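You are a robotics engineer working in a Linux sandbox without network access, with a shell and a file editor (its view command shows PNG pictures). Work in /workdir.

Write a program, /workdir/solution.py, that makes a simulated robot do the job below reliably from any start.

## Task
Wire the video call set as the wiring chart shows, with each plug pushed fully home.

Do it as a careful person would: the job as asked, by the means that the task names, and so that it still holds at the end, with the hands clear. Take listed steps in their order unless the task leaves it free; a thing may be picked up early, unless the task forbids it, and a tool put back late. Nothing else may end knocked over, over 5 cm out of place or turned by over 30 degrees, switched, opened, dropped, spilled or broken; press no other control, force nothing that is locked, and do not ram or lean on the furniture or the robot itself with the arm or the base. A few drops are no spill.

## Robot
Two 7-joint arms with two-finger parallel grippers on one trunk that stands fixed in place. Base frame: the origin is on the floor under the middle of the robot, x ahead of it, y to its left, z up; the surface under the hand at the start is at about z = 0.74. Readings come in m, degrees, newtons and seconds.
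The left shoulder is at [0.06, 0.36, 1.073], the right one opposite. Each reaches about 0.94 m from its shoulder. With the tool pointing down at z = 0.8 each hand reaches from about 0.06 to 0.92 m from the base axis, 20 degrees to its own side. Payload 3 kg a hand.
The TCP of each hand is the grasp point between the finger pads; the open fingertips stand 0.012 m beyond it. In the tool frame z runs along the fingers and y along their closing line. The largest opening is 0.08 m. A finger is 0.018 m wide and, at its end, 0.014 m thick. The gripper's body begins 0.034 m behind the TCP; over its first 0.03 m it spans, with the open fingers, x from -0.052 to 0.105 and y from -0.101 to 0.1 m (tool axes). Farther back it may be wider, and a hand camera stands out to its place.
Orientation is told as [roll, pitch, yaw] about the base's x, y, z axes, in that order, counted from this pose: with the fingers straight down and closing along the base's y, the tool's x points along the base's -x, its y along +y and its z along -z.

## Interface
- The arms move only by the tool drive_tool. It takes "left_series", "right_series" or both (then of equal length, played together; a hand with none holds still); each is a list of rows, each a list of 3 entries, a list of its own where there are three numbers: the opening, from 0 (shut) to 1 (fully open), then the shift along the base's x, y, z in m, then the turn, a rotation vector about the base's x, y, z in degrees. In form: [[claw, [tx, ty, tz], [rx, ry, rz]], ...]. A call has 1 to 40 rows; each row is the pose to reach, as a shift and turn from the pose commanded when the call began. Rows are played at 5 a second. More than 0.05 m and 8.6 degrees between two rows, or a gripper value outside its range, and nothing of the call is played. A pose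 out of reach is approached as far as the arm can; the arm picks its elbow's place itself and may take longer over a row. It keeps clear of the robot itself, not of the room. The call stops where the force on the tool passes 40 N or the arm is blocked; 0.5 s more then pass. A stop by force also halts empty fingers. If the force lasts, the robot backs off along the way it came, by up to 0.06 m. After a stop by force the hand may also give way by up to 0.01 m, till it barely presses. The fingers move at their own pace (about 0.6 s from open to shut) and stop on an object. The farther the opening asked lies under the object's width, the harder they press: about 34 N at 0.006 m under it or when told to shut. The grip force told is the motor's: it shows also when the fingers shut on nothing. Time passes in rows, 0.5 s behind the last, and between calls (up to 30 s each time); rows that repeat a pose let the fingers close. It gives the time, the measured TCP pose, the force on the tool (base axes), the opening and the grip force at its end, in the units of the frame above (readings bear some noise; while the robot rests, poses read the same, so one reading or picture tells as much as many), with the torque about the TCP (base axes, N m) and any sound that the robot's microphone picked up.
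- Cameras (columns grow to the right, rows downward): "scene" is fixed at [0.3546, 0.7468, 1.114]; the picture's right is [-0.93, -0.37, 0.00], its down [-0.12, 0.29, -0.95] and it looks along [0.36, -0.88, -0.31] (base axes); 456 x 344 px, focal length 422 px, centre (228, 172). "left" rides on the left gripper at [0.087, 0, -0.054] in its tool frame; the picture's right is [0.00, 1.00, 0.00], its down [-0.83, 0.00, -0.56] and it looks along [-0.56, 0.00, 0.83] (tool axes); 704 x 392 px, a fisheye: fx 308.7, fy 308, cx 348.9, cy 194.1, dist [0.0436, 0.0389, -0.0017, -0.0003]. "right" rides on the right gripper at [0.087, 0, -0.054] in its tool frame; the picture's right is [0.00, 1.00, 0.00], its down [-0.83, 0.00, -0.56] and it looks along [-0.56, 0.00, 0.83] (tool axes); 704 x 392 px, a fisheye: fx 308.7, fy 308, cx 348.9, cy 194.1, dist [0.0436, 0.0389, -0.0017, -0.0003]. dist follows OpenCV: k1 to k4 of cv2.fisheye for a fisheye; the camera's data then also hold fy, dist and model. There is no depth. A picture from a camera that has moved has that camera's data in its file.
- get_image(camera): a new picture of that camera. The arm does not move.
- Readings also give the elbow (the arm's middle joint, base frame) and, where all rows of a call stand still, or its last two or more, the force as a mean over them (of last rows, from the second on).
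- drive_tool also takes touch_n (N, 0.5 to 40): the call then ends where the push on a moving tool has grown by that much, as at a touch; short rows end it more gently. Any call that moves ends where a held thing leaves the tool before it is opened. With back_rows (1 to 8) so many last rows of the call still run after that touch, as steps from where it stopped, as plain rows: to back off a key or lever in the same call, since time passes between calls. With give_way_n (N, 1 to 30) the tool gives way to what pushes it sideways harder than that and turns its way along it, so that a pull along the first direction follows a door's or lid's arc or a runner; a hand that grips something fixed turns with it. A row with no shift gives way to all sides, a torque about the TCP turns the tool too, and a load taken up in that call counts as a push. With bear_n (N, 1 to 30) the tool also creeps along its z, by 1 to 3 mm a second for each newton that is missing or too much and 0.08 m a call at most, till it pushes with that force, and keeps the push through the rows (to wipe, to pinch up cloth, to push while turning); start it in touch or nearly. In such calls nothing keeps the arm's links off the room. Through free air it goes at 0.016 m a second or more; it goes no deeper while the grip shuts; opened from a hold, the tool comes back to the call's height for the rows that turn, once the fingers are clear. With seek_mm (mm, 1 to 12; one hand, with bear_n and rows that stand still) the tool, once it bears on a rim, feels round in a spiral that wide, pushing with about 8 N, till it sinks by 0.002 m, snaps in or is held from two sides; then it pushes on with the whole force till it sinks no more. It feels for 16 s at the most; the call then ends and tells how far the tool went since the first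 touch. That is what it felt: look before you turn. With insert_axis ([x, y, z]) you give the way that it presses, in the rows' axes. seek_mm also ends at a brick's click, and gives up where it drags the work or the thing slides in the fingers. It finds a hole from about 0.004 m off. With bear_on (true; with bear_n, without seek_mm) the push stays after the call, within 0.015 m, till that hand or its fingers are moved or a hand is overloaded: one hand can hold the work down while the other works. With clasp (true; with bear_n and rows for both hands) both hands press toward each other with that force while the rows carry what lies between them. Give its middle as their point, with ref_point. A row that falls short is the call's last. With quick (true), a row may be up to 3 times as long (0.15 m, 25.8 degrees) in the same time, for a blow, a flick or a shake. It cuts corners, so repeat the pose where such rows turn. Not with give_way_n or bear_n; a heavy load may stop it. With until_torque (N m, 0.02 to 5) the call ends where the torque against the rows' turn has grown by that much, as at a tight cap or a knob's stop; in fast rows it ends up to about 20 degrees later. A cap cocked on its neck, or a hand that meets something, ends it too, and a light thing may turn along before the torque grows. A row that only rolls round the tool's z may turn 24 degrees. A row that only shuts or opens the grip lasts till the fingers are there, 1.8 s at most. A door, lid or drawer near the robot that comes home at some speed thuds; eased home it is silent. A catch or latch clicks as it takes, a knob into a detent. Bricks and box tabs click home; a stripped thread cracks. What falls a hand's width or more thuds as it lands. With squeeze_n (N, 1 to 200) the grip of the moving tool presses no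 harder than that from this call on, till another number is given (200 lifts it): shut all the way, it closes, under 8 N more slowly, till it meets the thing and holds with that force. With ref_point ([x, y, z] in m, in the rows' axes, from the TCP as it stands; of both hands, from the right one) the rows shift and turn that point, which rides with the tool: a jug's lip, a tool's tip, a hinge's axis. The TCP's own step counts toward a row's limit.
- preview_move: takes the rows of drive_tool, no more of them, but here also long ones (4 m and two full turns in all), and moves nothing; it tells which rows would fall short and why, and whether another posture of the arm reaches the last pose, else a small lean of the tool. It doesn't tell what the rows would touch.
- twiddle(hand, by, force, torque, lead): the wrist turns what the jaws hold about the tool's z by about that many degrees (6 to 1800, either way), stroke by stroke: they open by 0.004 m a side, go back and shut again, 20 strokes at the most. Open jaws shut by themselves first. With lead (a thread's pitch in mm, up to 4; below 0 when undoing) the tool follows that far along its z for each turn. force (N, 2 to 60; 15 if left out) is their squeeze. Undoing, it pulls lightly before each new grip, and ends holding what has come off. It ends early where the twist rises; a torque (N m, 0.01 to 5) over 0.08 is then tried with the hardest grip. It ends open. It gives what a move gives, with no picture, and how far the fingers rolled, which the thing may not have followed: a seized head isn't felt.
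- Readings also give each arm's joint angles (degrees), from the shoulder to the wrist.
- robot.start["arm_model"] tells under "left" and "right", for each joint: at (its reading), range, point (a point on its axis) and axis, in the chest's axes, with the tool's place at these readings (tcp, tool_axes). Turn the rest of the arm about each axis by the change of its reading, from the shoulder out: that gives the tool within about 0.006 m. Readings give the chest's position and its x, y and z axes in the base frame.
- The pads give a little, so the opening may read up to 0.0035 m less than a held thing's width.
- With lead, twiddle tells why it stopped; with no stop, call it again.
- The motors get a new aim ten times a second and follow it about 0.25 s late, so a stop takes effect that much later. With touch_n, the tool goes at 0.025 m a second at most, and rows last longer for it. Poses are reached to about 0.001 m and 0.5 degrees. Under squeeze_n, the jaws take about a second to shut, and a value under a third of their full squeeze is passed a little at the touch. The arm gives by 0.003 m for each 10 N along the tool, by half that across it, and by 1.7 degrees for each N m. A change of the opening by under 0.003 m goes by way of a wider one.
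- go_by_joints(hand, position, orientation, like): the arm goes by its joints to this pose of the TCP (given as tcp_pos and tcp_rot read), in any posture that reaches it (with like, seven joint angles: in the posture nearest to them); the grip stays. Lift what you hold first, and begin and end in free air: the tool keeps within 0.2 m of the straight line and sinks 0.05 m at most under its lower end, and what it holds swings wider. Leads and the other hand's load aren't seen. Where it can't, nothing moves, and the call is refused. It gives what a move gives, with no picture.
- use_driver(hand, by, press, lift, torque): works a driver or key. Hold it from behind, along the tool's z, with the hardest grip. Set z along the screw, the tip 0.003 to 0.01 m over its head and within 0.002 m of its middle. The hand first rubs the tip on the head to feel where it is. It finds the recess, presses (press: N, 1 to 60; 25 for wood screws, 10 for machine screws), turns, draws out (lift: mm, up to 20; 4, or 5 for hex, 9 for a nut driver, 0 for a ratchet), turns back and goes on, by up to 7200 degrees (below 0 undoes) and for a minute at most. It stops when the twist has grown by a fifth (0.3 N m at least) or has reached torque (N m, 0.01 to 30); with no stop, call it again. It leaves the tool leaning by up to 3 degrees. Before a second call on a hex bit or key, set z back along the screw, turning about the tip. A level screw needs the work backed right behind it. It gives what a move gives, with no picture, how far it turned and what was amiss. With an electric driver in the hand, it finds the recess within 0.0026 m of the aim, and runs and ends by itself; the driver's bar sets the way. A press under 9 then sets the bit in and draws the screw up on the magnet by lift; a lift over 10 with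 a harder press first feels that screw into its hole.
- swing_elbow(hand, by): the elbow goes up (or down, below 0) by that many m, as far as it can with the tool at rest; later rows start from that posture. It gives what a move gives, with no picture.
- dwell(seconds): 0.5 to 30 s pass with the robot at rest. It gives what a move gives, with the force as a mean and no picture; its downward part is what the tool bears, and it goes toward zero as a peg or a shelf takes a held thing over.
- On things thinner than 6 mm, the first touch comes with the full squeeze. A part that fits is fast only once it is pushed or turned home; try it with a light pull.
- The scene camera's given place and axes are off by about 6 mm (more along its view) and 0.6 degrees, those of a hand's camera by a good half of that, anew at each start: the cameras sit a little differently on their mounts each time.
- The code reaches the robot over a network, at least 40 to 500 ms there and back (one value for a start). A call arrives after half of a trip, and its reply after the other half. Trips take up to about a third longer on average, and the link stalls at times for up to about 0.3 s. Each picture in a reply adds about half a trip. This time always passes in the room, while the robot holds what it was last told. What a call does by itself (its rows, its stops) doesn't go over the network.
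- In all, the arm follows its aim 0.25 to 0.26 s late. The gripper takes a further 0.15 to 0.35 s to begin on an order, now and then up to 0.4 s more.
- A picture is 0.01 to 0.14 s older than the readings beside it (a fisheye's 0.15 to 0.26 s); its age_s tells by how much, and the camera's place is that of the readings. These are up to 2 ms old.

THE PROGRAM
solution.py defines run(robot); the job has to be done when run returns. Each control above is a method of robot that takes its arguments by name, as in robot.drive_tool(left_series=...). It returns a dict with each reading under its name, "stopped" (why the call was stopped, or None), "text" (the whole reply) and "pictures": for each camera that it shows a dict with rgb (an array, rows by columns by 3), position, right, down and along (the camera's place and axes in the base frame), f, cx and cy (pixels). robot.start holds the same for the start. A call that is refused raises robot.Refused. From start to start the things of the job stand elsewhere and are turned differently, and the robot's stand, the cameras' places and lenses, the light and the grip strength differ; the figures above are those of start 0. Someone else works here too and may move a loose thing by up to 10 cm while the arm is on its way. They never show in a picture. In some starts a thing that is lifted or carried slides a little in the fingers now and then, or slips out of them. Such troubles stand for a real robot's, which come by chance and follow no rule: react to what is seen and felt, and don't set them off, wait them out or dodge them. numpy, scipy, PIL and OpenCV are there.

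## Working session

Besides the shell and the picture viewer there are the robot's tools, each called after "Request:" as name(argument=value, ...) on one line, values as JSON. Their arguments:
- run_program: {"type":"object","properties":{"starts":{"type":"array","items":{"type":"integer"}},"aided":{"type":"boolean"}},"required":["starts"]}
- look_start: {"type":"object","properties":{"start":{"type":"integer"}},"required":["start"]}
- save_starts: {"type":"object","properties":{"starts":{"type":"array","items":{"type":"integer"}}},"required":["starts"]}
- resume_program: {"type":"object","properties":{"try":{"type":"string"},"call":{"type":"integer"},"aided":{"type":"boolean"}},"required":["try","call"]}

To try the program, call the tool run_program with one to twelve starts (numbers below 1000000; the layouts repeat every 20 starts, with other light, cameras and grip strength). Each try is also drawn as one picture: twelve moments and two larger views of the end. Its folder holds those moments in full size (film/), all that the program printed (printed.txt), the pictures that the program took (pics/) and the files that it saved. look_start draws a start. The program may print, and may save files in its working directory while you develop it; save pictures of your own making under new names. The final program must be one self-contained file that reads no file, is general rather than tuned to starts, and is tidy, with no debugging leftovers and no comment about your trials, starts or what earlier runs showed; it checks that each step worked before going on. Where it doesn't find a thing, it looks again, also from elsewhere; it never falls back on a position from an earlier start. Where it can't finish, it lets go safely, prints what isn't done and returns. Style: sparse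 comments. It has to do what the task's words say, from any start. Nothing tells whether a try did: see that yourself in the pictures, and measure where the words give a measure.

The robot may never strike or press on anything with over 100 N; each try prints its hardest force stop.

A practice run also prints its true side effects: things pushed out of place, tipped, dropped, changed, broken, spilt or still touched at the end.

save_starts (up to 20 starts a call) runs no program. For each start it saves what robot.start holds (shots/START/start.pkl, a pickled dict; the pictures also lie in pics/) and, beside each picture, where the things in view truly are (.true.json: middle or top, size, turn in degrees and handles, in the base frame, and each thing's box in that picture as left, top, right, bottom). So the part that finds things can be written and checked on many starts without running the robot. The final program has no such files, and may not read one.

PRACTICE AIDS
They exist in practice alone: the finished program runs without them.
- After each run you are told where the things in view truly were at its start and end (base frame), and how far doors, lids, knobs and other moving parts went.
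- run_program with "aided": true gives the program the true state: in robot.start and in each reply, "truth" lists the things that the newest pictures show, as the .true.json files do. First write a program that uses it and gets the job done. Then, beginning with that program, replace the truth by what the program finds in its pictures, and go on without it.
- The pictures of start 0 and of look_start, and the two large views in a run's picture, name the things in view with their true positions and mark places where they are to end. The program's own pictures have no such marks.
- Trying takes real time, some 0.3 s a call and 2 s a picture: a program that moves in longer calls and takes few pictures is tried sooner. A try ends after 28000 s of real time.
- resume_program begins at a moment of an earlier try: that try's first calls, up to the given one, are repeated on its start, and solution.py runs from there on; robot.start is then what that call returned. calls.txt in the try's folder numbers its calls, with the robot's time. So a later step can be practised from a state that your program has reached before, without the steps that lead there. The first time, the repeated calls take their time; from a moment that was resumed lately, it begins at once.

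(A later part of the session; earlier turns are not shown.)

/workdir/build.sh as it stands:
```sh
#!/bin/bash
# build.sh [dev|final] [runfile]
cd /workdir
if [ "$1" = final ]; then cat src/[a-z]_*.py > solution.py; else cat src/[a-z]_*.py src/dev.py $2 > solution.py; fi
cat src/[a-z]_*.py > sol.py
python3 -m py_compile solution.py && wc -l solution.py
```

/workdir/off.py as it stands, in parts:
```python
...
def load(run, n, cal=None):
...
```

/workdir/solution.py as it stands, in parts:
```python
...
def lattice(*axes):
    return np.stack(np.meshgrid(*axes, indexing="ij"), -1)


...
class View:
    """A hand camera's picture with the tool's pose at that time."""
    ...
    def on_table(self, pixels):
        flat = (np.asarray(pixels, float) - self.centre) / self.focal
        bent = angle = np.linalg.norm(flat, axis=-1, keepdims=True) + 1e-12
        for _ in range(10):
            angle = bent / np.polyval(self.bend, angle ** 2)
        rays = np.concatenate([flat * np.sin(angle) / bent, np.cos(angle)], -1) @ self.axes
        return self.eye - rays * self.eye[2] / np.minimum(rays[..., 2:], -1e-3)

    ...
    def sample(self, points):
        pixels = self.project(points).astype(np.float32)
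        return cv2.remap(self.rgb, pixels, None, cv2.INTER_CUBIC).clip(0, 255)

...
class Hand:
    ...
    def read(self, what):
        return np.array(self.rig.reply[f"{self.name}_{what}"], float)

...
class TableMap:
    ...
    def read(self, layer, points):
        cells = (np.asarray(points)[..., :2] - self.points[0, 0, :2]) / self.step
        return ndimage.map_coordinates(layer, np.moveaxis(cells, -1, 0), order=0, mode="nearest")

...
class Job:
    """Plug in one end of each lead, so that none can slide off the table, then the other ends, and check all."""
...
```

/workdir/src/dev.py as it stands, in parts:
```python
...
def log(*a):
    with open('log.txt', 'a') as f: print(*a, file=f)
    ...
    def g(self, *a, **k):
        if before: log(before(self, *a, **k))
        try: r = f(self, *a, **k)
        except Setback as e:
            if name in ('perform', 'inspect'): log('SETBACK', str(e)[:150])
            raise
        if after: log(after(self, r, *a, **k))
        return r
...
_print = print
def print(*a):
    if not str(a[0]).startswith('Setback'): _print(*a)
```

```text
truly, at the end (base frame, m): black lead middle [0.668, 0.253, 0.743]; black plug middle [0.648, -0.007, 0.746], turned 171.0 degrees; black plug middle [0.678, 0.515, 0.746], turned -2.0 degrees; green lead middle [0.631, 0.155, 0.743]; green plug middle [0.692, -0.102, 0.746], turned -168.0 degrees; green plug middle [0.57, 0.412, 0.746], turned 13.0 degrees; red lead middle [0.676, -0.011, 0.743]; red plug middle [0.714, 0.247, 0.746], turned -9.0 degrees; red plug middle [0.633, -0.27, 0.746], turned 171.0 degrees; yellow lead middle [0.516, 0.067, 0.743]; yellow plug middle [0.525, 0.33, 0.746], turned -2.0 degrees; yellow plug middle [0.507, -0.196, 0.746], turned 178.0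 degrees; white lead middle [0.575, -0.038, 0.743]; white plug middle [0.577, 0.224, 0.746], turned 0.0 degrees; white plug middle [0.573, -0.3, 0.746], turned 180.0 degrees
Traceback (most recent call last):
  File "solution.py", line 1141, in run
    job.work()
    ~~~~~~~~^^
  File "solution.py", line 1120, in work
    calibrate(self.rig)
    ~~~~~~~~~^^^^^^^^^^
  File "solution.py", line 465, in calibrate
    rig.drive({rig.other(hand): [rest_pose(rig.other(hand))],
    ~~~~~~~~~^^^^^^^^^^^^^^^^^^^^^^^^^^^^^^^^^^^^^^^^^^^^^^^^
  File "solution.py", line 338, in drive
    return all(self.play({hand: poses[i:i + size] for hand, poses in paths.items()}, **options)
  File "solution.py", line 338, in <genexpr>
    return all(self.play({hand: poses[i:i + size] for hand, poses in paths.items()}, **options)
               ~~~~~~~~~^^^^^^^^^^^^^^^^^^^^^^^^^^^^^^^^^^^^^^^^^^^^^^^^^^^^^^^^^^^^^^^^^^^^^^^
  File "solution.py", line 1168, in _play2
    log('  .', L['time_s'], h.name[0], h.place, h.angles.round(1), 'err', ((h.read('tcp_pos') - poses[-1][0]) * 1e3).round(1), 'F', L[h.name + '_ft_force'], 'gap', h.gap, 'J', np.round(L[h.name + '_joint angles']).astype(int), o or '', '' if ok else 'NOTOK', (L['stopped'] or '')[:110], extra or '')
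    ~~~^^^^^^^^^^^^^^^^^^^^^^^^^^^^^^^^^^^^^^^^^^^^^^^^^^^^^^^^^^^^^^^^^^^^^^^^^^^^^^^^^^^^^^^^^^^^^^^^^^^^^^^^^^^^^^^^^^^^^^^^^^^^^^^^^^^^^^^^^^^^^^^^^^^^^^^^^^^^^^^^^^^^^^^^^^^^^^^^^^^^^^^^^^^^^^^^^^^^^^^^^^^^^^^^^^^^^^^^^^^^^^^^^^^^^^^^^^^^^^^^^^^^^^^^^^^^^^^^^^^^^^^^^^^^^^^^^^^^^^^^^^^^^^^^^^^^
  File "solution.py", line 1151, in log
    with open('log.txt', 'a') as f: print(*a, file=f)
                                    ~~~~~^^^^^^^^^^^^
TypeError: print() got an unexpected keyword argument 'file'

start 4: the program crashed; ended at 2 s after 1 calls; force stops 0; side effects: none; picture: runs/010_start4/film.png
truly, at the start (base frame, m): black lead middle [0.712, 0.124, 0.743]; black plug middle [0.708, -0.137, 0.746], turned 180.0 degrees; black plug middle [0.715, 0.386, 0.746], turned -1.0 degrees; green lead middle [0.66, 0.048, 0.743]; green plug middle [0.704, -0.209, 0.746], turned -162.0 degrees; green plug middle [0.649, 0.311, 0.746], turned 5.0 degrees; red lead middle [0.671, -0.068, 0.744]; red plug middle [0.616, 0.188, 0.746], turned 10.0 degrees; red plug middle [0.725, -0.323, 0.746], turned -167.0 degrees; yellow lead middle [0.6, -0.204, 0.744]; yellow plug middle [0.508, 0.038, 0.747], turned 28.0 degrees; yellow plug middle [0.618, -0.462, 0.746], turned 177.0 degrees; white lead middle [0.578, -0.124, 0.743]; white plug middle [0.578, 0.138, 0.746], turned 0.0 degrees; white plug middle [0.58, -0.386, 0.746], turned -180.0 degrees
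truly, at the end (base frame, m): black lead middle [0.712, 0.124, 0.743]; black plug middle [0.708, -0.137, 0.746], turned 180.0 degrees; black plug middle [0.715, 0.386, 0.746], turned -1.0 degrees; green lead middle [0.66, 0.048, 0.743]; green plug middle [0.704, -0.209, 0.746], turned -162.0 degrees; green plug middle [0.649, 0.311, 0.746], turned 5.0 degrees; red lead middle [0.671, -0.068, 0.744]; red plug middle [0.616, 0.188, 0.746], turned 10.0 degrees; red plug middle [0.725, -0.323, 0.746], turned -167.0 degrees; yellow lead middle [0.6, -0.204, 0.744]; yellow plug middle [0.508, 0.038, 0.747], turned 28.0 degrees; yellow plug middle [0.618, -0.462, 0.746], turned 177.0 degrees; white lead middle [0.578, -0.124, 0.743]; white plug middle [0.578, 0.138, 0.746], turned 0.0 degrees; white plug middle [0.58, -0.386, 0.746], turned -180.0 degrees; wiring chart middle [1.004, 0.087, 0.896], turned -89.0 degrees
Traceback (most recent call last):
  File "solution.py", line 1141, in run
    job.work()
    ~~~~~~~~^^
  File "solution.py", line 1120, in work
    calibrate(self.rig)
    ~~~~~~~~~^^^^^^^^^^
  File "solution.py", line 465, in calibrate
    rig.drive({rig.other(hand): [rest_pose(rig.other(hand))],
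    ~~~~~~~~~^^^^^^^^^^^^^^^^^^^^^^^^^^^^^^^^^^^^^^^^^^^^^^^^
  File "solution.py", line 338, in drive
    return all(self.play({hand: poses[i:i + size] for hand, poses in paths.items()}, **options)
  File "solution.py", line 338, in <genexpr>
    return all(self.play({hand: poses[i:i + size] for hand, poses in paths.items()}, **options)
               ~~~~~~~~~^^^^^^^^^^^^^^^^^^^^^^^^^^^^^^^^^^^^^^^^^^^^^^^^^^^^^^^^^^^^^^^^^^^^^^^
  File "solution.py", line 1168, in _play2
    log('  .', L['time_s'], h.name[0], h.place, h.angles.round(1), 'err', ((h.read('tcp_pos') - poses[-1][0]) * 1e3).round(1), 'F', L[h.name + '_ft_force'], 'gap', h.gap, 'J', np.round(L[h.name + '_joint angles']).astype(int), o or '', '' if ok else 'NOTOK', (L['stopped'] or '')[:110], extra or '')
    ~~~^^^^^^^^^^^^^^^^^^^^^^^^^^^^^^^^^^^^^^^^^^^^^^^^^^^^^^^^^^^^^^^^^^^^^^^^^^^^^^^^^^^^^^^^^^^^^^^^^^^^^^^^^^^^^^^^^^^^^^^^^^^^^^^^^^^^^^^^^^^^^^^^^^^^^^^^^^^^^^^^^^^^^^^^^^^^^^^^^^^^^^^^^^^^^^^^^^^^^^^^^^^^^^^^^^^^^^^^^^^^^^^^^^^^^^^^^^^^^^^^^^^^^^^^^^^^^^^^^^^^^^^^^^^^^^^^^^^^^^^^^^^^^^^^^^^^
  File "solution.py", line 1151, in log
    with open('log.txt', 'a') as f: print(*a, file=f)
                                    ~~~~~^^^^^^^^^^^^
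TypeError: print() got an unexpected keyword argument 'file'

start 5: the program crashed; ended at 2 s after 1 calls; force stops 0; side effects: none; picture: runs/010_start5/film.png
truly, at the start (base frame, m): black lead middle [0.71, 0.012, 0.743]; black plug middle [0.768, -0.231, 0.75], turned -144.0 degrees; black plug middle [0.702, 0.27, 0.746], turned 9.0 degrees; green lead middle [0.729, 0.161, 0.743]; green plug middle [0.754, -0.102, 0.746], turned -175.0 degrees; green plug middle [0.706, 0.424, 0.746], turned 5.0 degrees; red lead middle [0.737, -0.167, 0.745]; red plug middle [0.663, 0.078, 0.746], turned 25.0 degrees; red plug middle [0.752, -0.423, 0.746], turned -174.0 degrees; yellow lead middle [0.699, -0.229, 0.744]; yellow plug middle [0.76, 0.027, 0.747], turned -17.0 degrees; yellow plug middle [0.638, -0.485, 0.746], turned 167.0 degrees; white lead middle [0.526, -0.109, 0.743]; white plug middle [0.52, 0.152, 0.746], turned 1.0 degrees; white plug middle [0.531, -0.371, 0.746], turned -179.0 degrees
truly, at the end (base frame, m): black lead middle [0.71, 0.012, 0.743]; black plug middle [0.768, -0.231, 0.75], turned -144.0 degrees; black plug middle [0.702, 0.27, 0.746], turned 9.0 degrees; green lead middle [0.729, 0.161, 0.743]; green plug middle [0.754, -0.102, 0.746], turned -175.0 degrees; green plug middle [0.706, 0.424, 0.746], turned 5.0 degrees; red lead middle [0.737, -0.167, 0.745]; red plug middle [0.663, 0.078, 0.746], turned 25.0 degrees; red plug middle [0.752, -0.423, 0.746], turned -174.0 degrees; yellow lead middle [0.699, -0.229, 0.744]; yellow plug middle [0.76, 0.027, 0.747], turned -17.0 degrees; yellow plug middle [0.638, -0.485, 0.746], turned 167.0 degrees; white lead middle [0.526, -0.109, 0.743]; white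 plug middle [0.52, 0.152, 0.746], turned 1.0 degrees; white plug middle [0.531, -0.371, 0.746], turned -179.0 degrees
Traceback (most recent call last):
  File "solution.py", line 1141, in run
    job.work()
    ~~~~~~~~^^
  File "solution.py", line 1120, in work
    calibrate(self.rig)
    ~~~~~~~~~^^^^^^^^^^
  File "solution.py", line 465, in calibrate
    rig.drive({rig.other(hand): [rest_pose(rig.other(hand))],
    ~~~~~~~~~^^^^^^^^^^^^^^^^^^^^^^^^^^^^^^^^^^^^^^^^^^^^^^^^
  File "solution.py", line 338, in drive
    return all(self.play({hand: poses[i:i + size] for hand, poses in paths.items()}, **options)
  File "solution.py", line 338, in <genexpr>
    return all(self.play({hand: poses[i:i + size] for hand, poses in paths.items()}, **options)
               ~~~~~~~~~^^^^^^^^^^^^^^^^^^^^^^^^^^^^^^^^^^^^^^^^^^^^^^^^^^^^^^^^^^^^^^^^^^^^^^^
  File "solution.py", line 1168, in _play2
    log('  .', L['time_s'], h.name[0], h.place, h.angles.round(1), 'err', ((h.read('tcp_pos') - poses[-1][0]) * 1e3).round(1), 'F', L[h.name + '_ft_force'], 'gap', h.gap, 'J', np.round(L[h.name + '_joint angles']).astype(int), o or '', '' if ok else 'NOTOK', (L['stopped'] or '')[:110], extra or '')
    ~~~^^^^^^^^^^^^^^^^^^^^^^^^^^^^^^^^^^^^^^^^^^^^^^^^^^^^^^^^^^^^^^^^^^^^^^^^^^^^^^^^^^^^^^^^^^^^^^^^^^^^^^^^^^^^^^^^^^^^^^^^^^^^^^^^^^^^^^^^^^^^^^^^^^^^^^^^^^^^^^^^^^^^^^^^^^^^^^^^^^^^^^^^^^^^^^^^^^^^^^^^^^^^^^^^^^^^^^^^^^^^^^^^^^^^^^^^^^^^^^^^^^^^^^^^^^^^^^^^^^^^^^^^^^^^^^^^^^^^^^^^^^^^^^^^^^^^
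  File "solution.py", line 1151, in log
    with open('log.txt', 'a') as f: print(*a, file=f)
                                    ~~~~~^^^^^^^^^^^^
TypeError: print() got an unexpected keyword argument 'file'

start 6: the program crashed; ended at 3 s after 1 calls; force stops 0; side effects: none; picture: runs/010_start6/film.png
truly, at the start (base frame, m): black lead middle [0.662, -0.101, 0.743]; black plug middle [0.714, -0.358, 0.746], turned -168.0 degrees; black plug middle [0.621, 0.157, 0.746], turned 6.0 degrees; green lead middle [0.596, 0.024, 0.743]; green plug middle [0.572, -0.239, 0.746], turned 176.0 degrees; green plug middle [0.62, 0.287, 0.746], turned -5.0 degrees; red lead middle [0.579, -0.109, 0.745]; red plug middle [0.558, 0.146, 0.746], turned -10.0 degrees; red plug middle [0.648, -0.359, 0.746], turned -166.0 degrees; yellow lead middle [0.615, -0.231, 0.745]; yellow plug middle [0.651, 0.024, 0.748], turned -18.0 degrees; yellow plug middle [0.601, -0.491, 0.746], turned 173.0 degrees; white lead middle [0.472, -0.153, 0.743]; white plug middle [0.468, 0.108, 0.746], turned 1.0 degrees; white plug middle [0.476, -0.415, 0.746], turned -179.0 degrees
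truly, at the end (base frame, m): black lead middle [0.662, -0.101, 0.743]; black plug middle [0.714, -0.358, 0.746], turned -168.0 degrees; black plug middle [0.621, 0.157, 0.746], turned 6.0 degrees; green lead middle [0.596, 0.024, 0.743]; green plug middle [0.572, -0.239, 0.746], turned 176.0 degrees; green plug middle [0.62, 0.287, 0.746], turned -5.0 degrees; red lead middle [0.579, -0.109, 0.745]; red plug middle [0.558, 0.146, 0.746], turned -10.0 degrees; red plug middle [0.648, -0.359, 0.746], turned -166.0 degrees; yellow lead middle [0.615, -0.231, 0.745]; yellow plug middle [0.651, 0.024, 0.748], turned -18.0 degrees; yellow plug middle [0.601, -0.491, 0.746], turned 173.0 degrees; white lead middle [0.472, -0.153, 0.743]; white plug middle [0.468, 0.108, 0.746], turned 1.0 degrees; white plug middle [0.476, -0.415, 0.746], turned -179.0 degrees; wiring chart middle [0.982, -0.024, 0.896], turned -95.0 degrees
Traceback (most recent call last):
  File "solution.py", line 1141, in run
    job.work()
    ~~~~~~~~^^
  File "solution.py", line 1120, in work
    calibrate(self.rig)
    ~~~~~~~~~^^^^^^^^^^
  File "solution.py", line 465, in calibrate
    rig.drive({rig.other(hand): [rest_pose(rig.other(hand))],
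    ~~~~~~~~~^^^^^^^^^^^^^^^^^^^^^^^^^^^^^^^^^^^^^^^^^^^^^^^^
  File "solution.py", line 338, in drive
    return all(self.play({hand: poses[i:i + size] for hand, poses in paths.items()}, **options)
  File "solution.py", line 338, in <genexpr>
    return all(self.play({hand: poses[i:i + size] for hand, poses in paths.items()}, **options)
               ~~~~~~~~~^^^^^^^^^^^^^^^^^^^^^^^^^^^^^^^^^^^^^^^^^^^^^^^^^^^^^^^^^^^^^^^^^^^^^^^
  File "solution.py", line 1168, in _play2
    log('  .', L['time_s'], h.name[0], h.place, h.angles.round(1), 'err', ((h.read('tcp_pos') - poses[-1][0]) * 1e3).round(1), 'F', L[h.name + '_ft_force'], 'gap', h.gap, 'J', np.round(L[h.name + '_joint angles']).astype(int), o or '', '' if ok else 'NOTOK', (L['stopped'] or '')[:110], extra or '')
    ~~~^^^^^^^^^^^^^^^^^^^^^^^^^^^^^^^^^^^^^^^^^^^^^^^^^^^^^^^^^^^^^^^^^^^^^^^^^^^^^^^^^^^^^^^^^^^^^^^^^^^^^^^^^^^^^^^^^^^^^^^^^^^^^^^^^^^^^^^^^^^^^^^^^^^^^^^^^^^^^^^^^^^^^^^^^^^^^^^^^^^^^^^^^^^^^^^^^^^^^^^^^^^^^^^^^^^^^^^^^^^^^^^^^^^^^^^^^^^^^^^^^^^^^^^^^^^^^^^^^^^^^^^^^^^^^^^^^^^^^^^^^^^^^^^^^^^^
  File "solution.py", line 1151, in log
    with open('log.txt', 'a') as f: print(*a, file=f)
                                    ~~~~~^^^^^^^^^^^^
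TypeError: print() got an unexpected keyword argument 'file'

start 7: the program crashed; ended at 2 s after 1 calls; force stops 0; side effects: none; picture: runs/010_start7/film.png
truly, at the start (base frame, m): black lead middle [0.667, 0.017, 0.743]; black plug middle [0.668, -0.24, 0.746], turned 167.0 degrees; black plug middle [0.631, 0.274, 0.746], turned 2.0 degrees; green lead middle [0.594, 0.037, 0.743]; green plug middle [0.599, -0.227, 0.746], turned -179.0 degrees; green plug middle [0.589, 0.301, 0.746], turned 1.0 degrees; red lead middle [0.629, -0.112, 0.743]; red plug middle [0.604, 0.147, 0.746], turned 2.0 degrees; red plug middle [0.655, -0.371, 0.746], turned -179.0 degrees; yellow lead middle [0.573, -0.208, 0.743]; yellow plug middle [0.563, 0.055, 0.746], turned 2.0 degrees; yellow plug middle [0.583, -0.471, 0.746], turned -178.0 degrees; white lead middle [0.524, -0.044, 0.743]; white plug middle [0.549, 0.216, 0.746], turned -5.0 degrees; white plug middle [0.499, -0.305, 0.746], turned 175.0 degrees
truly, at the end (base frame, m): black lead middle [0.667, 0.017, 0.743]; black plug middle [0.668, -0.24, 0.746], turned 167.0 degrees; black plug middle [0.631, 0.274, 0.746], turned 2.0 degrees; green lead middle [0.594, 0.037, 0.743]; green plug middle [0.599, -0.227, 0.746], turned -179.0 degrees; green plug middle [0.589, 0.301, 0.746], turned 1.0 degrees; red lead middle [0.629, -0.112, 0.743]; red plug middle [0.604, 0.147, 0.746], turned 2.0 degrees; red plug middle [0.655, -0.371, 0.746], turned -179.0 degrees; yellow lead middle [0.573, -0.208, 0.743]; yellow plug middle [0.563, 0.055, 0.746], turned 2.0 degrees; yellow plug middle [0.583, -0.471, 0.746], turned -178.0 degrees; white lead middle [0.524, -0.044, 0.743]; white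 plug middle [0.549, 0.216, 0.746], turned -5.0 degrees; white plug middle [0.499, -0.305, 0.746], turned 175.0 degrees
Traceback (most recent call last):
  File "solution.py", line 1141, in run
    job.work()
    ~~~~~~~~^^
  File "solution.py", line 1120, in work
    calibrate(self.rig)
    ~~~~~~~~~^^^^^^^^^^
  File "solution.py", line 465, in calibrate
    rig.drive({rig.other(hand): [rest_pose(rig.other(hand))],
    ~~~~~~~~~^^^^^^^^^^^^^^^^^^^^^^^^^^^^^^^^^^^^^^^^^^^^^^^^
  File "solution.py", line 338, in drive
    return all(self.play({hand: poses[i:i + size] for hand, poses in paths.items()}, **options)
  File "solution.py", line 338, in <genexpr>
    return all(self.play({hand: poses[i:i + size] for hand, poses in paths.items()}, **options)
               ~~~~~~~~~^^^^^^^^^^^^^^^^^^^^^^^^^^^^^^^^^^^^^^^^^^^^^^^^^^^^^^^^^^^^^^^^^^^^^^^
  File "solution.py", line 1168, in _play2
    log('  .', L['time_s'], h.name[0], h.place, h.angles.round(1), 'err', ((h.read('tcp_pos') - poses[-1][0]) * 1e3).round(1), 'F', L[h.name + '_ft_force'], 'gap', h.gap, 'J', np.round(L[h.name + '_joint angles']).astype(int), o or '', '' if ok else 'NOTOK', (L['stopped'] or '')[:110], extra or '')
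    ~~~^^^^^^^^^^^^^^^^^^^^^^^^^^^^^^^^^^^^^^^^^^^^^^^^^^^^^^^^^^^^^^^^^^^^^^^^^^^^^^^^^^^^^^^^^^^^^^^^^^^^^^^^^^^^^^^^^^^^^^^^^^^^^^^^^^^^^^^^^^^^^^^^^^^^^^^^^^^^^^^^^^^^^^^^^^^^^^^^^^^^^^^^^^^^^^^^^^^^^^^^^^^^^^^^^^^^^^^^^^^^^^^^^^^^^^^^^^^^^^^^^^^^^^^^^^^^^^^^^^^^^^^^^^^^^^^^^^^^^^^^^^^^^^^^^^^^
  File "solution.py", line 1151, in log
    with open('log.txt', 'a') as f: print(*a, file=f)
                                    ~~~~~^^^^^^^^^^^^
TypeError: print() got an unexpected keyword argument 'file'

start 8: the program crashed; ended at 2 s after 1 calls; force stops 0; side effects: none; picture: runs/010_start8/film.png
truly, at the start (base frame, m): black lead middle [0.65, 0.029, 0.743]; black plug middle [0.646, -0.231, 0.746], turned -179.0 degrees; black plug middle [0.65, 0.289, 0.746], turned 2.0 degrees; green lead middle [0.634, 0.162, 0.744]; green plug middle [0.687, -0.094, 0.746], turned -163.0 degrees; green plug middle [0.617, 0.426, 0.746], turned 3.0 degrees; red lead middle [0.55, -0.094, 0.744]; red plug middle [0.575, 0.166, 0.746], turned -5.0 degrees; red plug middle [0.513, -0.353, 0.746], turned 168.0 degrees; yellow lead middle [0.512, -0.206, 0.743]; yellow plug middle [0.474, 0.055, 0.746], turned 8.0 degrees; yellow plug middle [0.549, -0.467, 0.746], turned -172.0 degrees; white lead middle [0.462, 0.034, 0.743]; white plug middle [0.459, 0.295, 0.746], turned 1.0 degrees; white plug middle [0.464, -0.228, 0.746], turned -179.0 degrees
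truly, at the end (base frame, m): black lead middle [0.65, 0.029, 0.743]; black plug middle [0.646, -0.231, 0.746], turned -179.0 degrees; black plug middle [0.65, 0.289, 0.746], turned 2.0 degrees; green lead middle [0.634, 0.162, 0.744]; green plug middle [0.687, -0.094, 0.746], turned -163.0 degrees; green plug middle [0.617, 0.426, 0.746], turned 3.0 degrees; red lead middle [0.55, -0.094, 0.744]; red plug middle [0.575, 0.166, 0.746], turned -5.0 degrees; red plug middle [0.513, -0.353, 0.746], turned 168.0 degrees; yellow lead middle [0.512, -0.206, 0.743]; yellow plug middle [0.474, 0.055, 0.746], turned 8.0 degrees; yellow plug middle [0.549, -0.467, 0.746], turned -172.0 degrees; white lead middle [0.462, 0.034, 0.743]; white plug middle [0.459, 0.295, 0.746], turned 1.0 degrees; white plug middle [0.464, -0.228, 0.746], turned -179.0 degrees
Traceback (most recent call last):
  File "solution.py", line 1141, in run
    job.work()
    ~~~~~~~~^^
  File "solution.py", line 1120, in work
    calibrate(self.rig)
    ~~~~~~~~~^^^^^^^^^^
  File "solution.py", line 465, in calibrate
    rig.drive({rig.other(hand): [rest_pose(rig.other(hand))],
    ~~~~~~~~~^^^^^^^^^^^^^^^^^^^^^^^^^^^^^^^^^^^^^^^^^^^^^^^^
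  File "solution.py", line 338, in drive
    return all(self.play({hand: poses[i:i + size] for hand, poses in paths.items()}, **options)
  File "solution.py", line 338, in <genexpr>
    return all(self.play({hand: poses[i:i + size] for hand, poses in paths.items()}, **options)
               ~~~~~~~~~^^^^^^^^^^^^^^^^^^^^^^^^^^^^^^^^^^^^^^^^^^^^^^^^^^^^^^^^^^^^^^^^^^^^^^^
  File "solution.py", line 1168, in _play2
    log('  .', L['time_s'], h.name[0], h.place, h.angles.round(1), 'err', ((h.read('tcp_pos') - poses[-1][0]) * 1e3).round(1), 'F', L[h.name + '_ft_force'], 'gap', h.gap, 'J', np.round(L[h.name + '_joint angles']).astype(int), o or '', '' if ok else 'NOTOK', (L['stopped'] or '')[:110], extra or '')
    ~~~^^^^^^^^^^^^^^^^^^^^^^^^^^^^^^^^^^^^^^^^^^^^^^^^^^^^^^^^^^^^^^^^^^^^^^^^^^^^^^^^^^^^^^^^^^^^^^^^^^^^^^^^^^^^^^^^^^^^^^^^^^^^^^^^^^^^^^^^^^^^^^^^^^^^^^^^^^^^^^^^^^^^^^^^^^^^^^^^^^^^^^^^^^^^^^^^^^^^^^^^^^^^^^^^^^^^^^^^^^^^^^^^^^^^^^^^^^^^^^^^^^^^^^^^^^^^^^^^^^^^^^^^^^^^^^^^^^^^^^^^^^^^^^^^^^^^
  File "solution.py", line 1151, in log
    with open('log.txt', 'a') as f: print(*a, file=f)
                                    ~~~~~^^^^^^^^^^^^
TypeError: print() got an unexpected keyword argument 'file'

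start 9: the program crashed; ended at 2 s after 1 calls; force stops 0; side effects: none; picture: runs/010_start9/film.png
truly, at the start (base frame, m): black lead middle [0.659, 0.025, 0.744]; black plug middle [0.682, -0.233, 0.746], turned -172.0 degrees; black plug middle [0.641, 0.284, 0.746], turned 3.0 degrees; green lead middle [0.583, 0.084, 0.743]; green plug middle [0.585, -0.18, 0.746], turned -179.0 degrees; green plug middle [0.58, 0.348, 0.746], turned 1.0 degrees; red lead middle [0.669, -0.021, 0.745]; red plug middle [0.707, 0.236, 0.746], turned -10.0 degrees; red plug middle [0.619, -0.276, 0.746], turned 161.0 degrees; yellow lead middle [0.562, -0.18, 0.743]; yellow plug middle [0.52, 0.08, 0.746], turned 9.0 degrees; yellow plug middle [0.604, -0.44, 0.746], turned -171.0 degrees; white lead middle [0.477, -0.025, 0.743]; white plug middle [0.485, 0.236, 0.746], turned -2.0 degrees; white plug middle [0.468, -0.287, 0.746], turned 178.0 degrees
truly, at the end (base frame, m): black lead middle [0.659, 0.025, 0.744]; black plug middle [0.682, -0.233, 0.746], turned -172.0 degrees; black plug middle [0.641, 0.284, 0.746], turned 3.0 degrees; green lead middle [0.583, 0.084, 0.743]; green plug middle [0.585, -0.18, 0.746], turned -179.0 degrees; green plug middle [0.58, 0.348, 0.746], turned 1.0 degrees; red lead middle [0.669, -0.021, 0.745]; red plug middle [0.707, 0.236, 0.746], turned -10.0 degrees; red plug middle [0.619, -0.276, 0.746], turned 161.0 degrees; yellow lead middle [0.562, -0.18, 0.743]; yellow plug middle [0.52, 0.08, 0.746], turned 9.0 degrees; yellow plug middle [0.604, -0.44, 0.746], turned -171.0 degrees; white lead middle [0.477, -0.025, 0.743]; white plug middle [0.485, 0.236, 0.746], turned -2.0 degrees; white plug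 middle [0.468, -0.287, 0.746], turned 178.0 degrees
Traceback (most recent call last):
  File "solution.py", line 1141, in run
    job.work()
    ~~~~~~~~^^
  File "solution.py", line 1120, in work
    calibrate(self.rig)
    ~~~~~~~~~^^^^^^^^^^
  File "solution.py", line 465, in calibrate
    rig.drive({rig.other(hand): [rest_pose(rig.other(hand))],
    ~~~~~~~~~^^^^^^^^^^^^^^^^^^^^^^^^^^^^^^^^^^^^^^^^^^^^^^^^
  File "solution.py", line 338, in drive
    return all(self.play({hand: poses[i:i + size] for hand, poses in paths.items()}, **options)
  File "solution.py", line 338, in <genexpr>
    return all(self.play({hand: poses[i:i + size] for hand, poses in paths.items()}, **options)
               ~~~~~~~~~^^^^^^^^^^^^^^^^^^^^^^^^^^^^^^^^^^^^^^^^^^^^^^^^^^^^^^^^^^^^^^^^^^^^^^^
  File "solution.py", line 1168, in _play2
    log('  .', L['time_s'], h.name[0], h.place, h.angles.round(1), 'err', ((h.read('tcp_pos') - poses[-1][0]) * 1e3).round(1), 'F', L[h.name + '_ft_force'], 'gap', h.gap, 'J', np.round(L[h.name + '_joint angles']).astype(int), o or '', '' if ok else 'NOTOK', (L['stopped'] or '')[:110], extra or '')
    ~~~^^^^^^^^^^^^^^^^^^^^^^^^^^^^^^^^^^^^^^^^^^^^^^^^^^^^^^^^^^^^^^^^^^^^^^^^^^^^^^^^^^^^^^^^^^^^^^^^^^^^^^^^^^^^^^^^^^^^^^^^^^^^^^^^^^^^^^^^^^^^^^^^^^^^^^^^^^^^^^^^^^^^^^^^^^^^^^^^^^^^^^^^^^^^^^^^^^^^^^^^^^^^^^^^^^^^^^^^^^^^^^^^^^^^^^^^^^^^^^^^^^^^^^^^^^^^^^^^^^^^^^^^^^^^^^^^^^^^^^^^^^^^^^^^^^^^
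  File "solution.py", line 1151, in log
    with open('log.txt', 'a') as f: print(*a, file=f)
                                    ~~~~~^^^^^^^^^^^^
TypeError: print() got an unexpected keyword argument 'file'

start 10: the program crashed; ended at 2 s after 1 calls; force stops 0; side effects: none; picture: runs/010_start10/film.png
truly, at the start (base frame, m): black lead middle [0.658, 0.075, 0.743]; black plug middle [0.671, -0.186, 0.746], turned -177.0 degrees; black plug middle [0.644, 0.337, 0.746], turned 3.0 degrees; green lead middle [0.596, -0.06, 0.743]; green plug middle [0.55, -0.319, 0.746], turned 165.0 degrees; green plug middle [0.618, 0.203, 0.746], turned -7.0 degrees; red lead middle [0.712, -0.192, 0.743]; red plug middle [0.717, 0.069, 0.746], turned -1.0 degrees; red plug middle [0.706, -0.454, 0.746], turned 179.0 degrees; yellow lead middle [0.597, -0.237, 0.744]; yellow plug middle [0.538, 0.016, 0.746], turned 7.0 degrees; yellow plug middle [0.636, -0.493, 0.746], turned 180.0 degrees; white lead middle [0.509, -0.025, 0.743]; white plug middle [0.551, 0.233, 0.746], turned -9.0 degrees; white plug middle [0.466, -0.284, 0.746], turned 171.0 degrees
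truly, at the end (base frame, m): black lead middle [0.658, 0.075, 0.743]; black plug middle [0.671, -0.186, 0.746], turned -177.0 degrees; black plug middle [0.644, 0.337, 0.746], turned 3.0 degrees; green lead middle [0.596, -0.06, 0.743]; green plug middle [0.55, -0.319, 0.746], turned 165.0 degrees; green plug middle [0.618, 0.203, 0.746], turned -7.0 degrees; red lead middle [0.712, -0.192, 0.743]; red plug middle [0.717, 0.069, 0.746], turned -1.0 degrees; red plug middle [0.706, -0.454, 0.746], turned 179.0 degrees; yellow lead middle [0.597, -0.237, 0.744]; yellow plug middle [0.538, 0.016, 0.746], turned 7.0 degrees; yellow plug middle [0.636, -0.493, 0.746], turned 180.0 degrees; white lead middle [0.509, -0.025, 0.743]; white plug middle [0.551, 0.233, 0.746], turned -9.0 degrees; white plug middle [0.466, -0.284, 0.746], turned 171.0 degrees
Traceback (most recent call last):
  File "solution.py", line 1141, in run
    job.work()
    ~~~~~~~~^^
  File "solution.py", line 1120, in work
    calibrate(self.rig)
    ~~~~~~~~~^^^^^^^^^^
  File "solution.py", line 465, in calibrate
    rig.drive({rig.other(hand): [rest_pose(rig.other(hand))],
    ~~~~~~~~~^^^^^^^^^^^^^^^^^^^^^^^^^^^^^^^^^^^^^^^^^^^^^^^^
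  File "solution.py", line 338, in drive
    return all(self.play({hand: poses[i:i + size] for hand, poses in paths.items()}, **options)
  File "solution.py", line 338, in <genexpr>
    return all(self.play({hand: poses[i:i + size] for hand, poses in paths.items()}, **options)
               ~~~~~~~~~^^^^^^^^^^^^^^^^^^^^^^^^^^^^^^^^^^^^^^^^^^^^^^^^^^^^^^^^^^^^^^^^^^^^^^^
  File "solution.py", line 1168, in _play2
    log('  .', L['time_s'], h.name[0], h.place, h.angles.round(1), 'err', ((h.read('tcp_pos') - poses[-1][0]) * 1e3).round(1), 'F', L[h.name + '_ft_force'], 'gap', h.gap, 'J', np.round(L[h.name + '_joint angles']).astype(int), o or '', '' if ok else 'NOTOK', (L['stopped'] or '')[:110], extra or '')
    ~~~^^^^^^^^^^^^^^^^^^^^^^^^^^^^^^^^^^^^^^^^^^^^^^^^^^^^^^^^^^^^^^^^^^^^^^^^^^^^^^^^^^^^^^^^^^^^^^^^^^^^^^^^^^^^^^^^^^^^^^^^^^^^^^^^^^^^^^^^^^^^^^^^^^^^^^^^^^^^^^^^^^^^^^^^^^^^^^^^^^^^^^^^^^^^^^^^^^^^^^^^^^^^^^^^^^^^^^^^^^^^^^^^^^^^^^^^^^^^^^^^^^^^^^^^^^^^^^^^^^^^^^^^^^^^^^^^^^^^^^^^^^^^^^^^^^^^
  File "solution.py", line 1151, in log
    with open('log.txt', 'a') as f: print(*a, file=f)
                                    ~~~~~^^^^^^^^^^^^
TypeError: print() got an unexpected keyword argument 'file'

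start 11: the program crashed; ended at 2 s after 1 calls; force stops 0; side effects: none; picture: runs/010_start11/film.png
truly, at the start (base frame, m): black lead middle [0.726, 0.055, 0.743]; black plug middle [0.703, -0.205, 0.746], turned 175.0 degrees; black plug middle [0.748, 0.316, 0.746], turned -4.0 degrees; green lead middle [0.702, 0.153, 0.743]; green plug middle [0.656, -0.105, 0.746], turned 165.0 degrees; green plug middle [0.714, 0.415, 0.746], turned 1.0 degrees; red lead middle [0.654, -0.05, 0.743]; red plug middle [0.668, 0.207, 0.746], turned -13.0 degrees; red plug middle [0.66, -0.309, 0.746], turned 175.0 degrees; yellow lead middle [0.556, -0.023, 0.743]; yellow plug middle [0.527, 0.238, 0.746], turned 8.0 degrees; yellow plug middle [0.585, -0.285, 0.746], turned -173.0 degrees; white lead middle [0.533, -0.147, 0.743]; white plug middle [0.515, 0.113, 0.746], turned -1.0 degrees; white plug middle [0.551, -0.407, 0.746], turned -178.0 degrees
truly, at the end (base frame, m): black lead middle [0.726, 0.055, 0.743]; black plug middle [0.703, -0.205, 0.746], turned 175.0 degrees; black plug middle [0.748, 0.316, 0.746], turned -4.0 degrees; green lead middle [0.702, 0.153, 0.743]; green plug middle [0.656, -0.105, 0.746], turned 165.0 degrees; green plug middle [0.714, 0.415, 0.746], turned 1.0 degrees; red lead middle [0.654, -0.05, 0.743]; red plug middle [0.668, 0.207, 0.746], turned -13.0 degrees; red plug middle [0.66, -0.309, 0.746], turned 175.0 degrees; yellow lead middle [0.556, -0.023, 0.743]; yellow plug middle [0.527, 0.238, 0.746], turned 8.0 degrees; yellow plug middle [0.585, -0.285, 0.746], turned -173.0 degrees; white lead middle [0.533, -0.147, 0.743]; white plug middle [0.515, 0.113, 0.746], turned -1.0 degrees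; white plug middle [0.551, -0.407, 0.746], turned -178.0 degrees
Traceback (most recent call last):
  File "solution.py", line 1141, in run
    job.work()
    ~~~~~~~~^^
  File "solution.py", line 1120, in work
    calibrate(self.rig)
    ~~~~~~~~~^^^^^^^^^^
  File "solution.py", line 465, in calibrate
    rig.drive({rig.other(hand): [rest_pose(rig.other(hand))],
    ~~~~~~~~~^^^^^^^^^^^^^^^^^^^^^^^^^^^^^^^^^^^^^^^^^^^^^^^^
  File "solution.py", line 338, in drive
    return all(self.play({hand: poses[i:i + size] for hand, poses in paths.items()}, **options)
  File "solution.py", line 338, in <genexpr>
    return all(self.play({hand: poses[i:i + size] for hand, poses in paths.items()}, **options)
               ~~~~~~~~~^^^^^^^^^^^^^^^^^^^^^^^^^^^^^^^^^^^^^^^^^^^^^^^^^^^^^^^^^^^^^^^^^^^^^^^
  File "solution.py", line 1168, in _play2
    log('  .', L['time_s'], h.name[0], h.place, h.angles.round(1), 'err', ((h.read('tcp_pos') - poses[-1][0]) * 1e3).round(1), 'F', L[h.name + '_ft_force'], 'gap', h.gap, 'J', np.round(L[h.name + '_joint angles']).astype(int), o or '', '' if ok else 'NOTOK', (L['stopped'] or '')[:110], extra or '')
    ~~~^^^^^^^^^^^^^^^^^^^^^^^^^^^^^^^^^^^^^^^^^^^^^^^^^^^^^^^^^^^^^^^^^^^^^^^^^^^^^^^^^^^^^^^^^^^^^^^^^^^^^^^^^^^^^^^^^^^^^^^^^^^^^^^^^^^^^^^^^^^^^^^^^^^^^^^^^^^^^^^^^^^^^^^^^^^^^^^^^^^^^^^^^^^^^^^^^^^^^^^^^^^^^^^^^^^^^^^^^^^^^^^^^^^^^^^^^^^^^^^^^^^^^^^^^^^^^^^^^^^^^^^^^^^^^^^^^^^^^^^^^^^^^^^^^^^^
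  File "solution.py", line 1151, in log
    with open('log.txt', 'a') as f: print(*a, file=f)
                                    ~~~~~^^^^^^^^^^^^
TypeError: print() got an unexpected keyword argument 'file'
```

```bash
cd /workdir && python3 - <<'E'
p='src/dev.py'; s=open(p).read()
s=s.replace("with open('log.txt', 'a') as f: print(*a, file=f)","with open('log.txt', 'a') as f: _print(*a, file=f)")
s+='''_run = run
def run(robot):
    try: _run(robot)
    except Exception as e:
        import traceback
        log('CRASH', traceback.format_exc()); _print('CRASH', repr(e)[:100])
'''
open(p,'w').write(s)
E
./build.sh dev; cat > mock.py <<'E'
"""Smoke test: perfect arms, flat picture of a surveyed table."""
import off, numpy as np, cv2, pickle, runpy, os, sys, time
from scipy.spatial.transform import Rotation as R
os.makedirs('/tmp/mock',exist_ok=True); os.chdir('/tmp/mock'); os.system('rm -f /tmp/mock/*')
import importlib.util
sp=importlib.util.spec_from_file_location('S','/workdir/solution.py'); S=importlib.util.module_from_spec(sp); sp.loader.exec_module(S)
A,B=off.load('008_start1',15),off.load('008_start1',16)
pic=pickle.load(open('/workdir/runs/008_start1/view015.pkl','rb'))['pic']
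st=pickle.load(open('/workdir/shots/1/start.pkl','rb'))
G={'w':.01,'n':0}
class Robot:
    class Refused(Exception): pass
    start=st
    def __init__(s): s.r=dict(st); s.r['stopped']=None
    def drive_tool(s,left_series=None,right_series=None,**o):
        s.r=dict(s.r); s.r.pop('heard',None); s.r['time_s']+=1
        for n,rows in (('left',left_series),('right',right_series)):
            if not rows: continue
            assert len(rows)<=40
            P=np.array([[0,0,0]]+[r[1] for r in rows]); assert np.linalg.norm(np.diff(P,axis=0),axis=1).max()<.05
            c,t,w=rows[-1]; p=np.add(s.r[n+'_tcp_pos'],t)
            if 'seek_mm' in o: p[0]+=.018; s.r['heard']='snap'
            s.r[n+'_tcp_pos']=p; s.r[n+'_tcp_rot']=(R.from_rotvec(w,degrees=True)*R.from_euler('xyz',s.r[n+'_tcp_rot'],degrees=True)).as_euler('xyz',degrees=True)
            s.r[n+'_finger_gap']=c*.08 if c else G['w']-.0007
        return s.r
    def preview_move(s,**k): return {'text':'ok'}
    def swing_elbow(s,**k): return s.r
    def dwell(s,**k): return s.r
    def get_image(s,camera):
        h=getattr(G['rig'],camera); p=dict(pic); p['rgb']=np.zeros((392,704,3),np.uint8); v=S.View(h,p)
        v.eye=v.eye-[0,0,.006]; g=v.on_table(S.lattice(np.arange(392),np.arange(704))[...,::-1])+[0,0,.006]
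        p['rgb']=np.where(g[...,1:2]>0,A.sample(g),B.sample(g)).astype(np.uint8)
        return {'pictures':{camera:p}}
def cal(rig): G['rig']=rig; rig.bench.__dict__.update(A.bench.__dict__)
S.calibrate=cal
take=S.Job.take
def take2(s,h,p,g,*a): G['w']=g.width; return take(s,h,p,g,*a)
S.Job.take=take2
fit=S.fit_plug
def fit2(g,v,d):
    p=fit(g,v,d)
    if len(v)==1: p=g; p.score=.9
    return p
S.fit_plug=fit2
step=S.Job.step
def step2(s):
    G['n']+=1
    if G['n']==int(sys.argv[1]): s.rig.heard['pop']+=1; s.doubtful.add('hub DC')
    return G['n']<=int(sys.argv[1]) and step(s)
S.Job.step=step2
S.run(Robot())
E
time python3 mock.py 9; grep -E "TASK|GRASP|RAKE|SETB|INSP|PUSH|CRASH|PLUGGED" /tmp/mock/log.txt | cut -c1-90 | head -40
```

```text
1227 solution.py
Not done: black lead at hub VIDEO, green lead at hub SOUND, red lead at hub USB 2, red lead at camera USB, yellow lead at hub NET
TASK t=1.0 real=4 view 2 None red [-0.008  -0.4815  0.006 ] yaw -90 pitch 0.0 sc 0.99
GRASP right body cost 2.12 [-0.0051 -0.4778  0.0128] [-87.   0.   0.]
TASK t=13.0 real=13 view 7 None red [-0.008  -0.4815  0.006 ] yaw -90 pitch 0.0 sc 0.97
GRASP right body cost 2.12 [-0.0051 -0.4778  0.0128] [-87.   0.   0.]
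TASK t=25.0 real=23 view 12 None red [-0.008  -0.4815  0.006 ] yaw -90 pitch 0.0 sc 0.97
GRASP right body cost 2.12 [-0.0051 -0.4778  0.0128] [-87.   0.   0.]
TASK t=37.0 real=32 view 17 None red [-0.008  -0.4815  0.006 ] yaw -90 pitch 0.0 sc 0.97
GRASP right body cost 2.12 [-0.0051 -0.4778  0.0128] [-87.   0.   0.]
TASK t=49.0 real=42 view 22 speakerphone IN green [-0.1595  0.3525  0.006 ] yaw 90 pitch 0
GRASP left inserting cost 0.40 [-0.1594  0.3484  0.0144] [ 89.   0. -12.]
PLUGGED speakerphone IN
TASK t=62.0 real=49 view 28 router NET 1 yellow [-0.1775 -0.369   0.0065] yaw -98 pitch 0.
GRASP right inserting cost 0.40 [-0.1774 -0.3651  0.0144] [-97.   0. -12.]
PLUGGED router NET 1
TASK t=75.0 real=56 view 34 monitor VIDEO black [-0.0935  0.42    0.006 ] yaw 90 pitch 0.0
GRASP left inserting cost 1.20 [-0.0955  0.4175  0.0184] [ 90.  -4. -12.]
PLUGGED monitor VIDEO
TASK t=88.0 real=62 view 40 power DC white [-0.197  -0.276   0.0065] yaw -90 pitch 0.0 sc 
GRASP right inserting cost 0.64 [-0.1969 -0.2729  0.0144] [-87.   0. -12.]
PLUGGED power DC
INSPECTED power DC True 4
INSPECTED router NET 1 True 4
PUSH right ('hub DC', np.float64(0.0))
INSPECTED hub DC True 5
INSPECTED speakerphone IN True 5
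INSPECTED monitor VIDEO True 5
real	1m12.307s
user	1m12.039s
sys	0m0.957s
```

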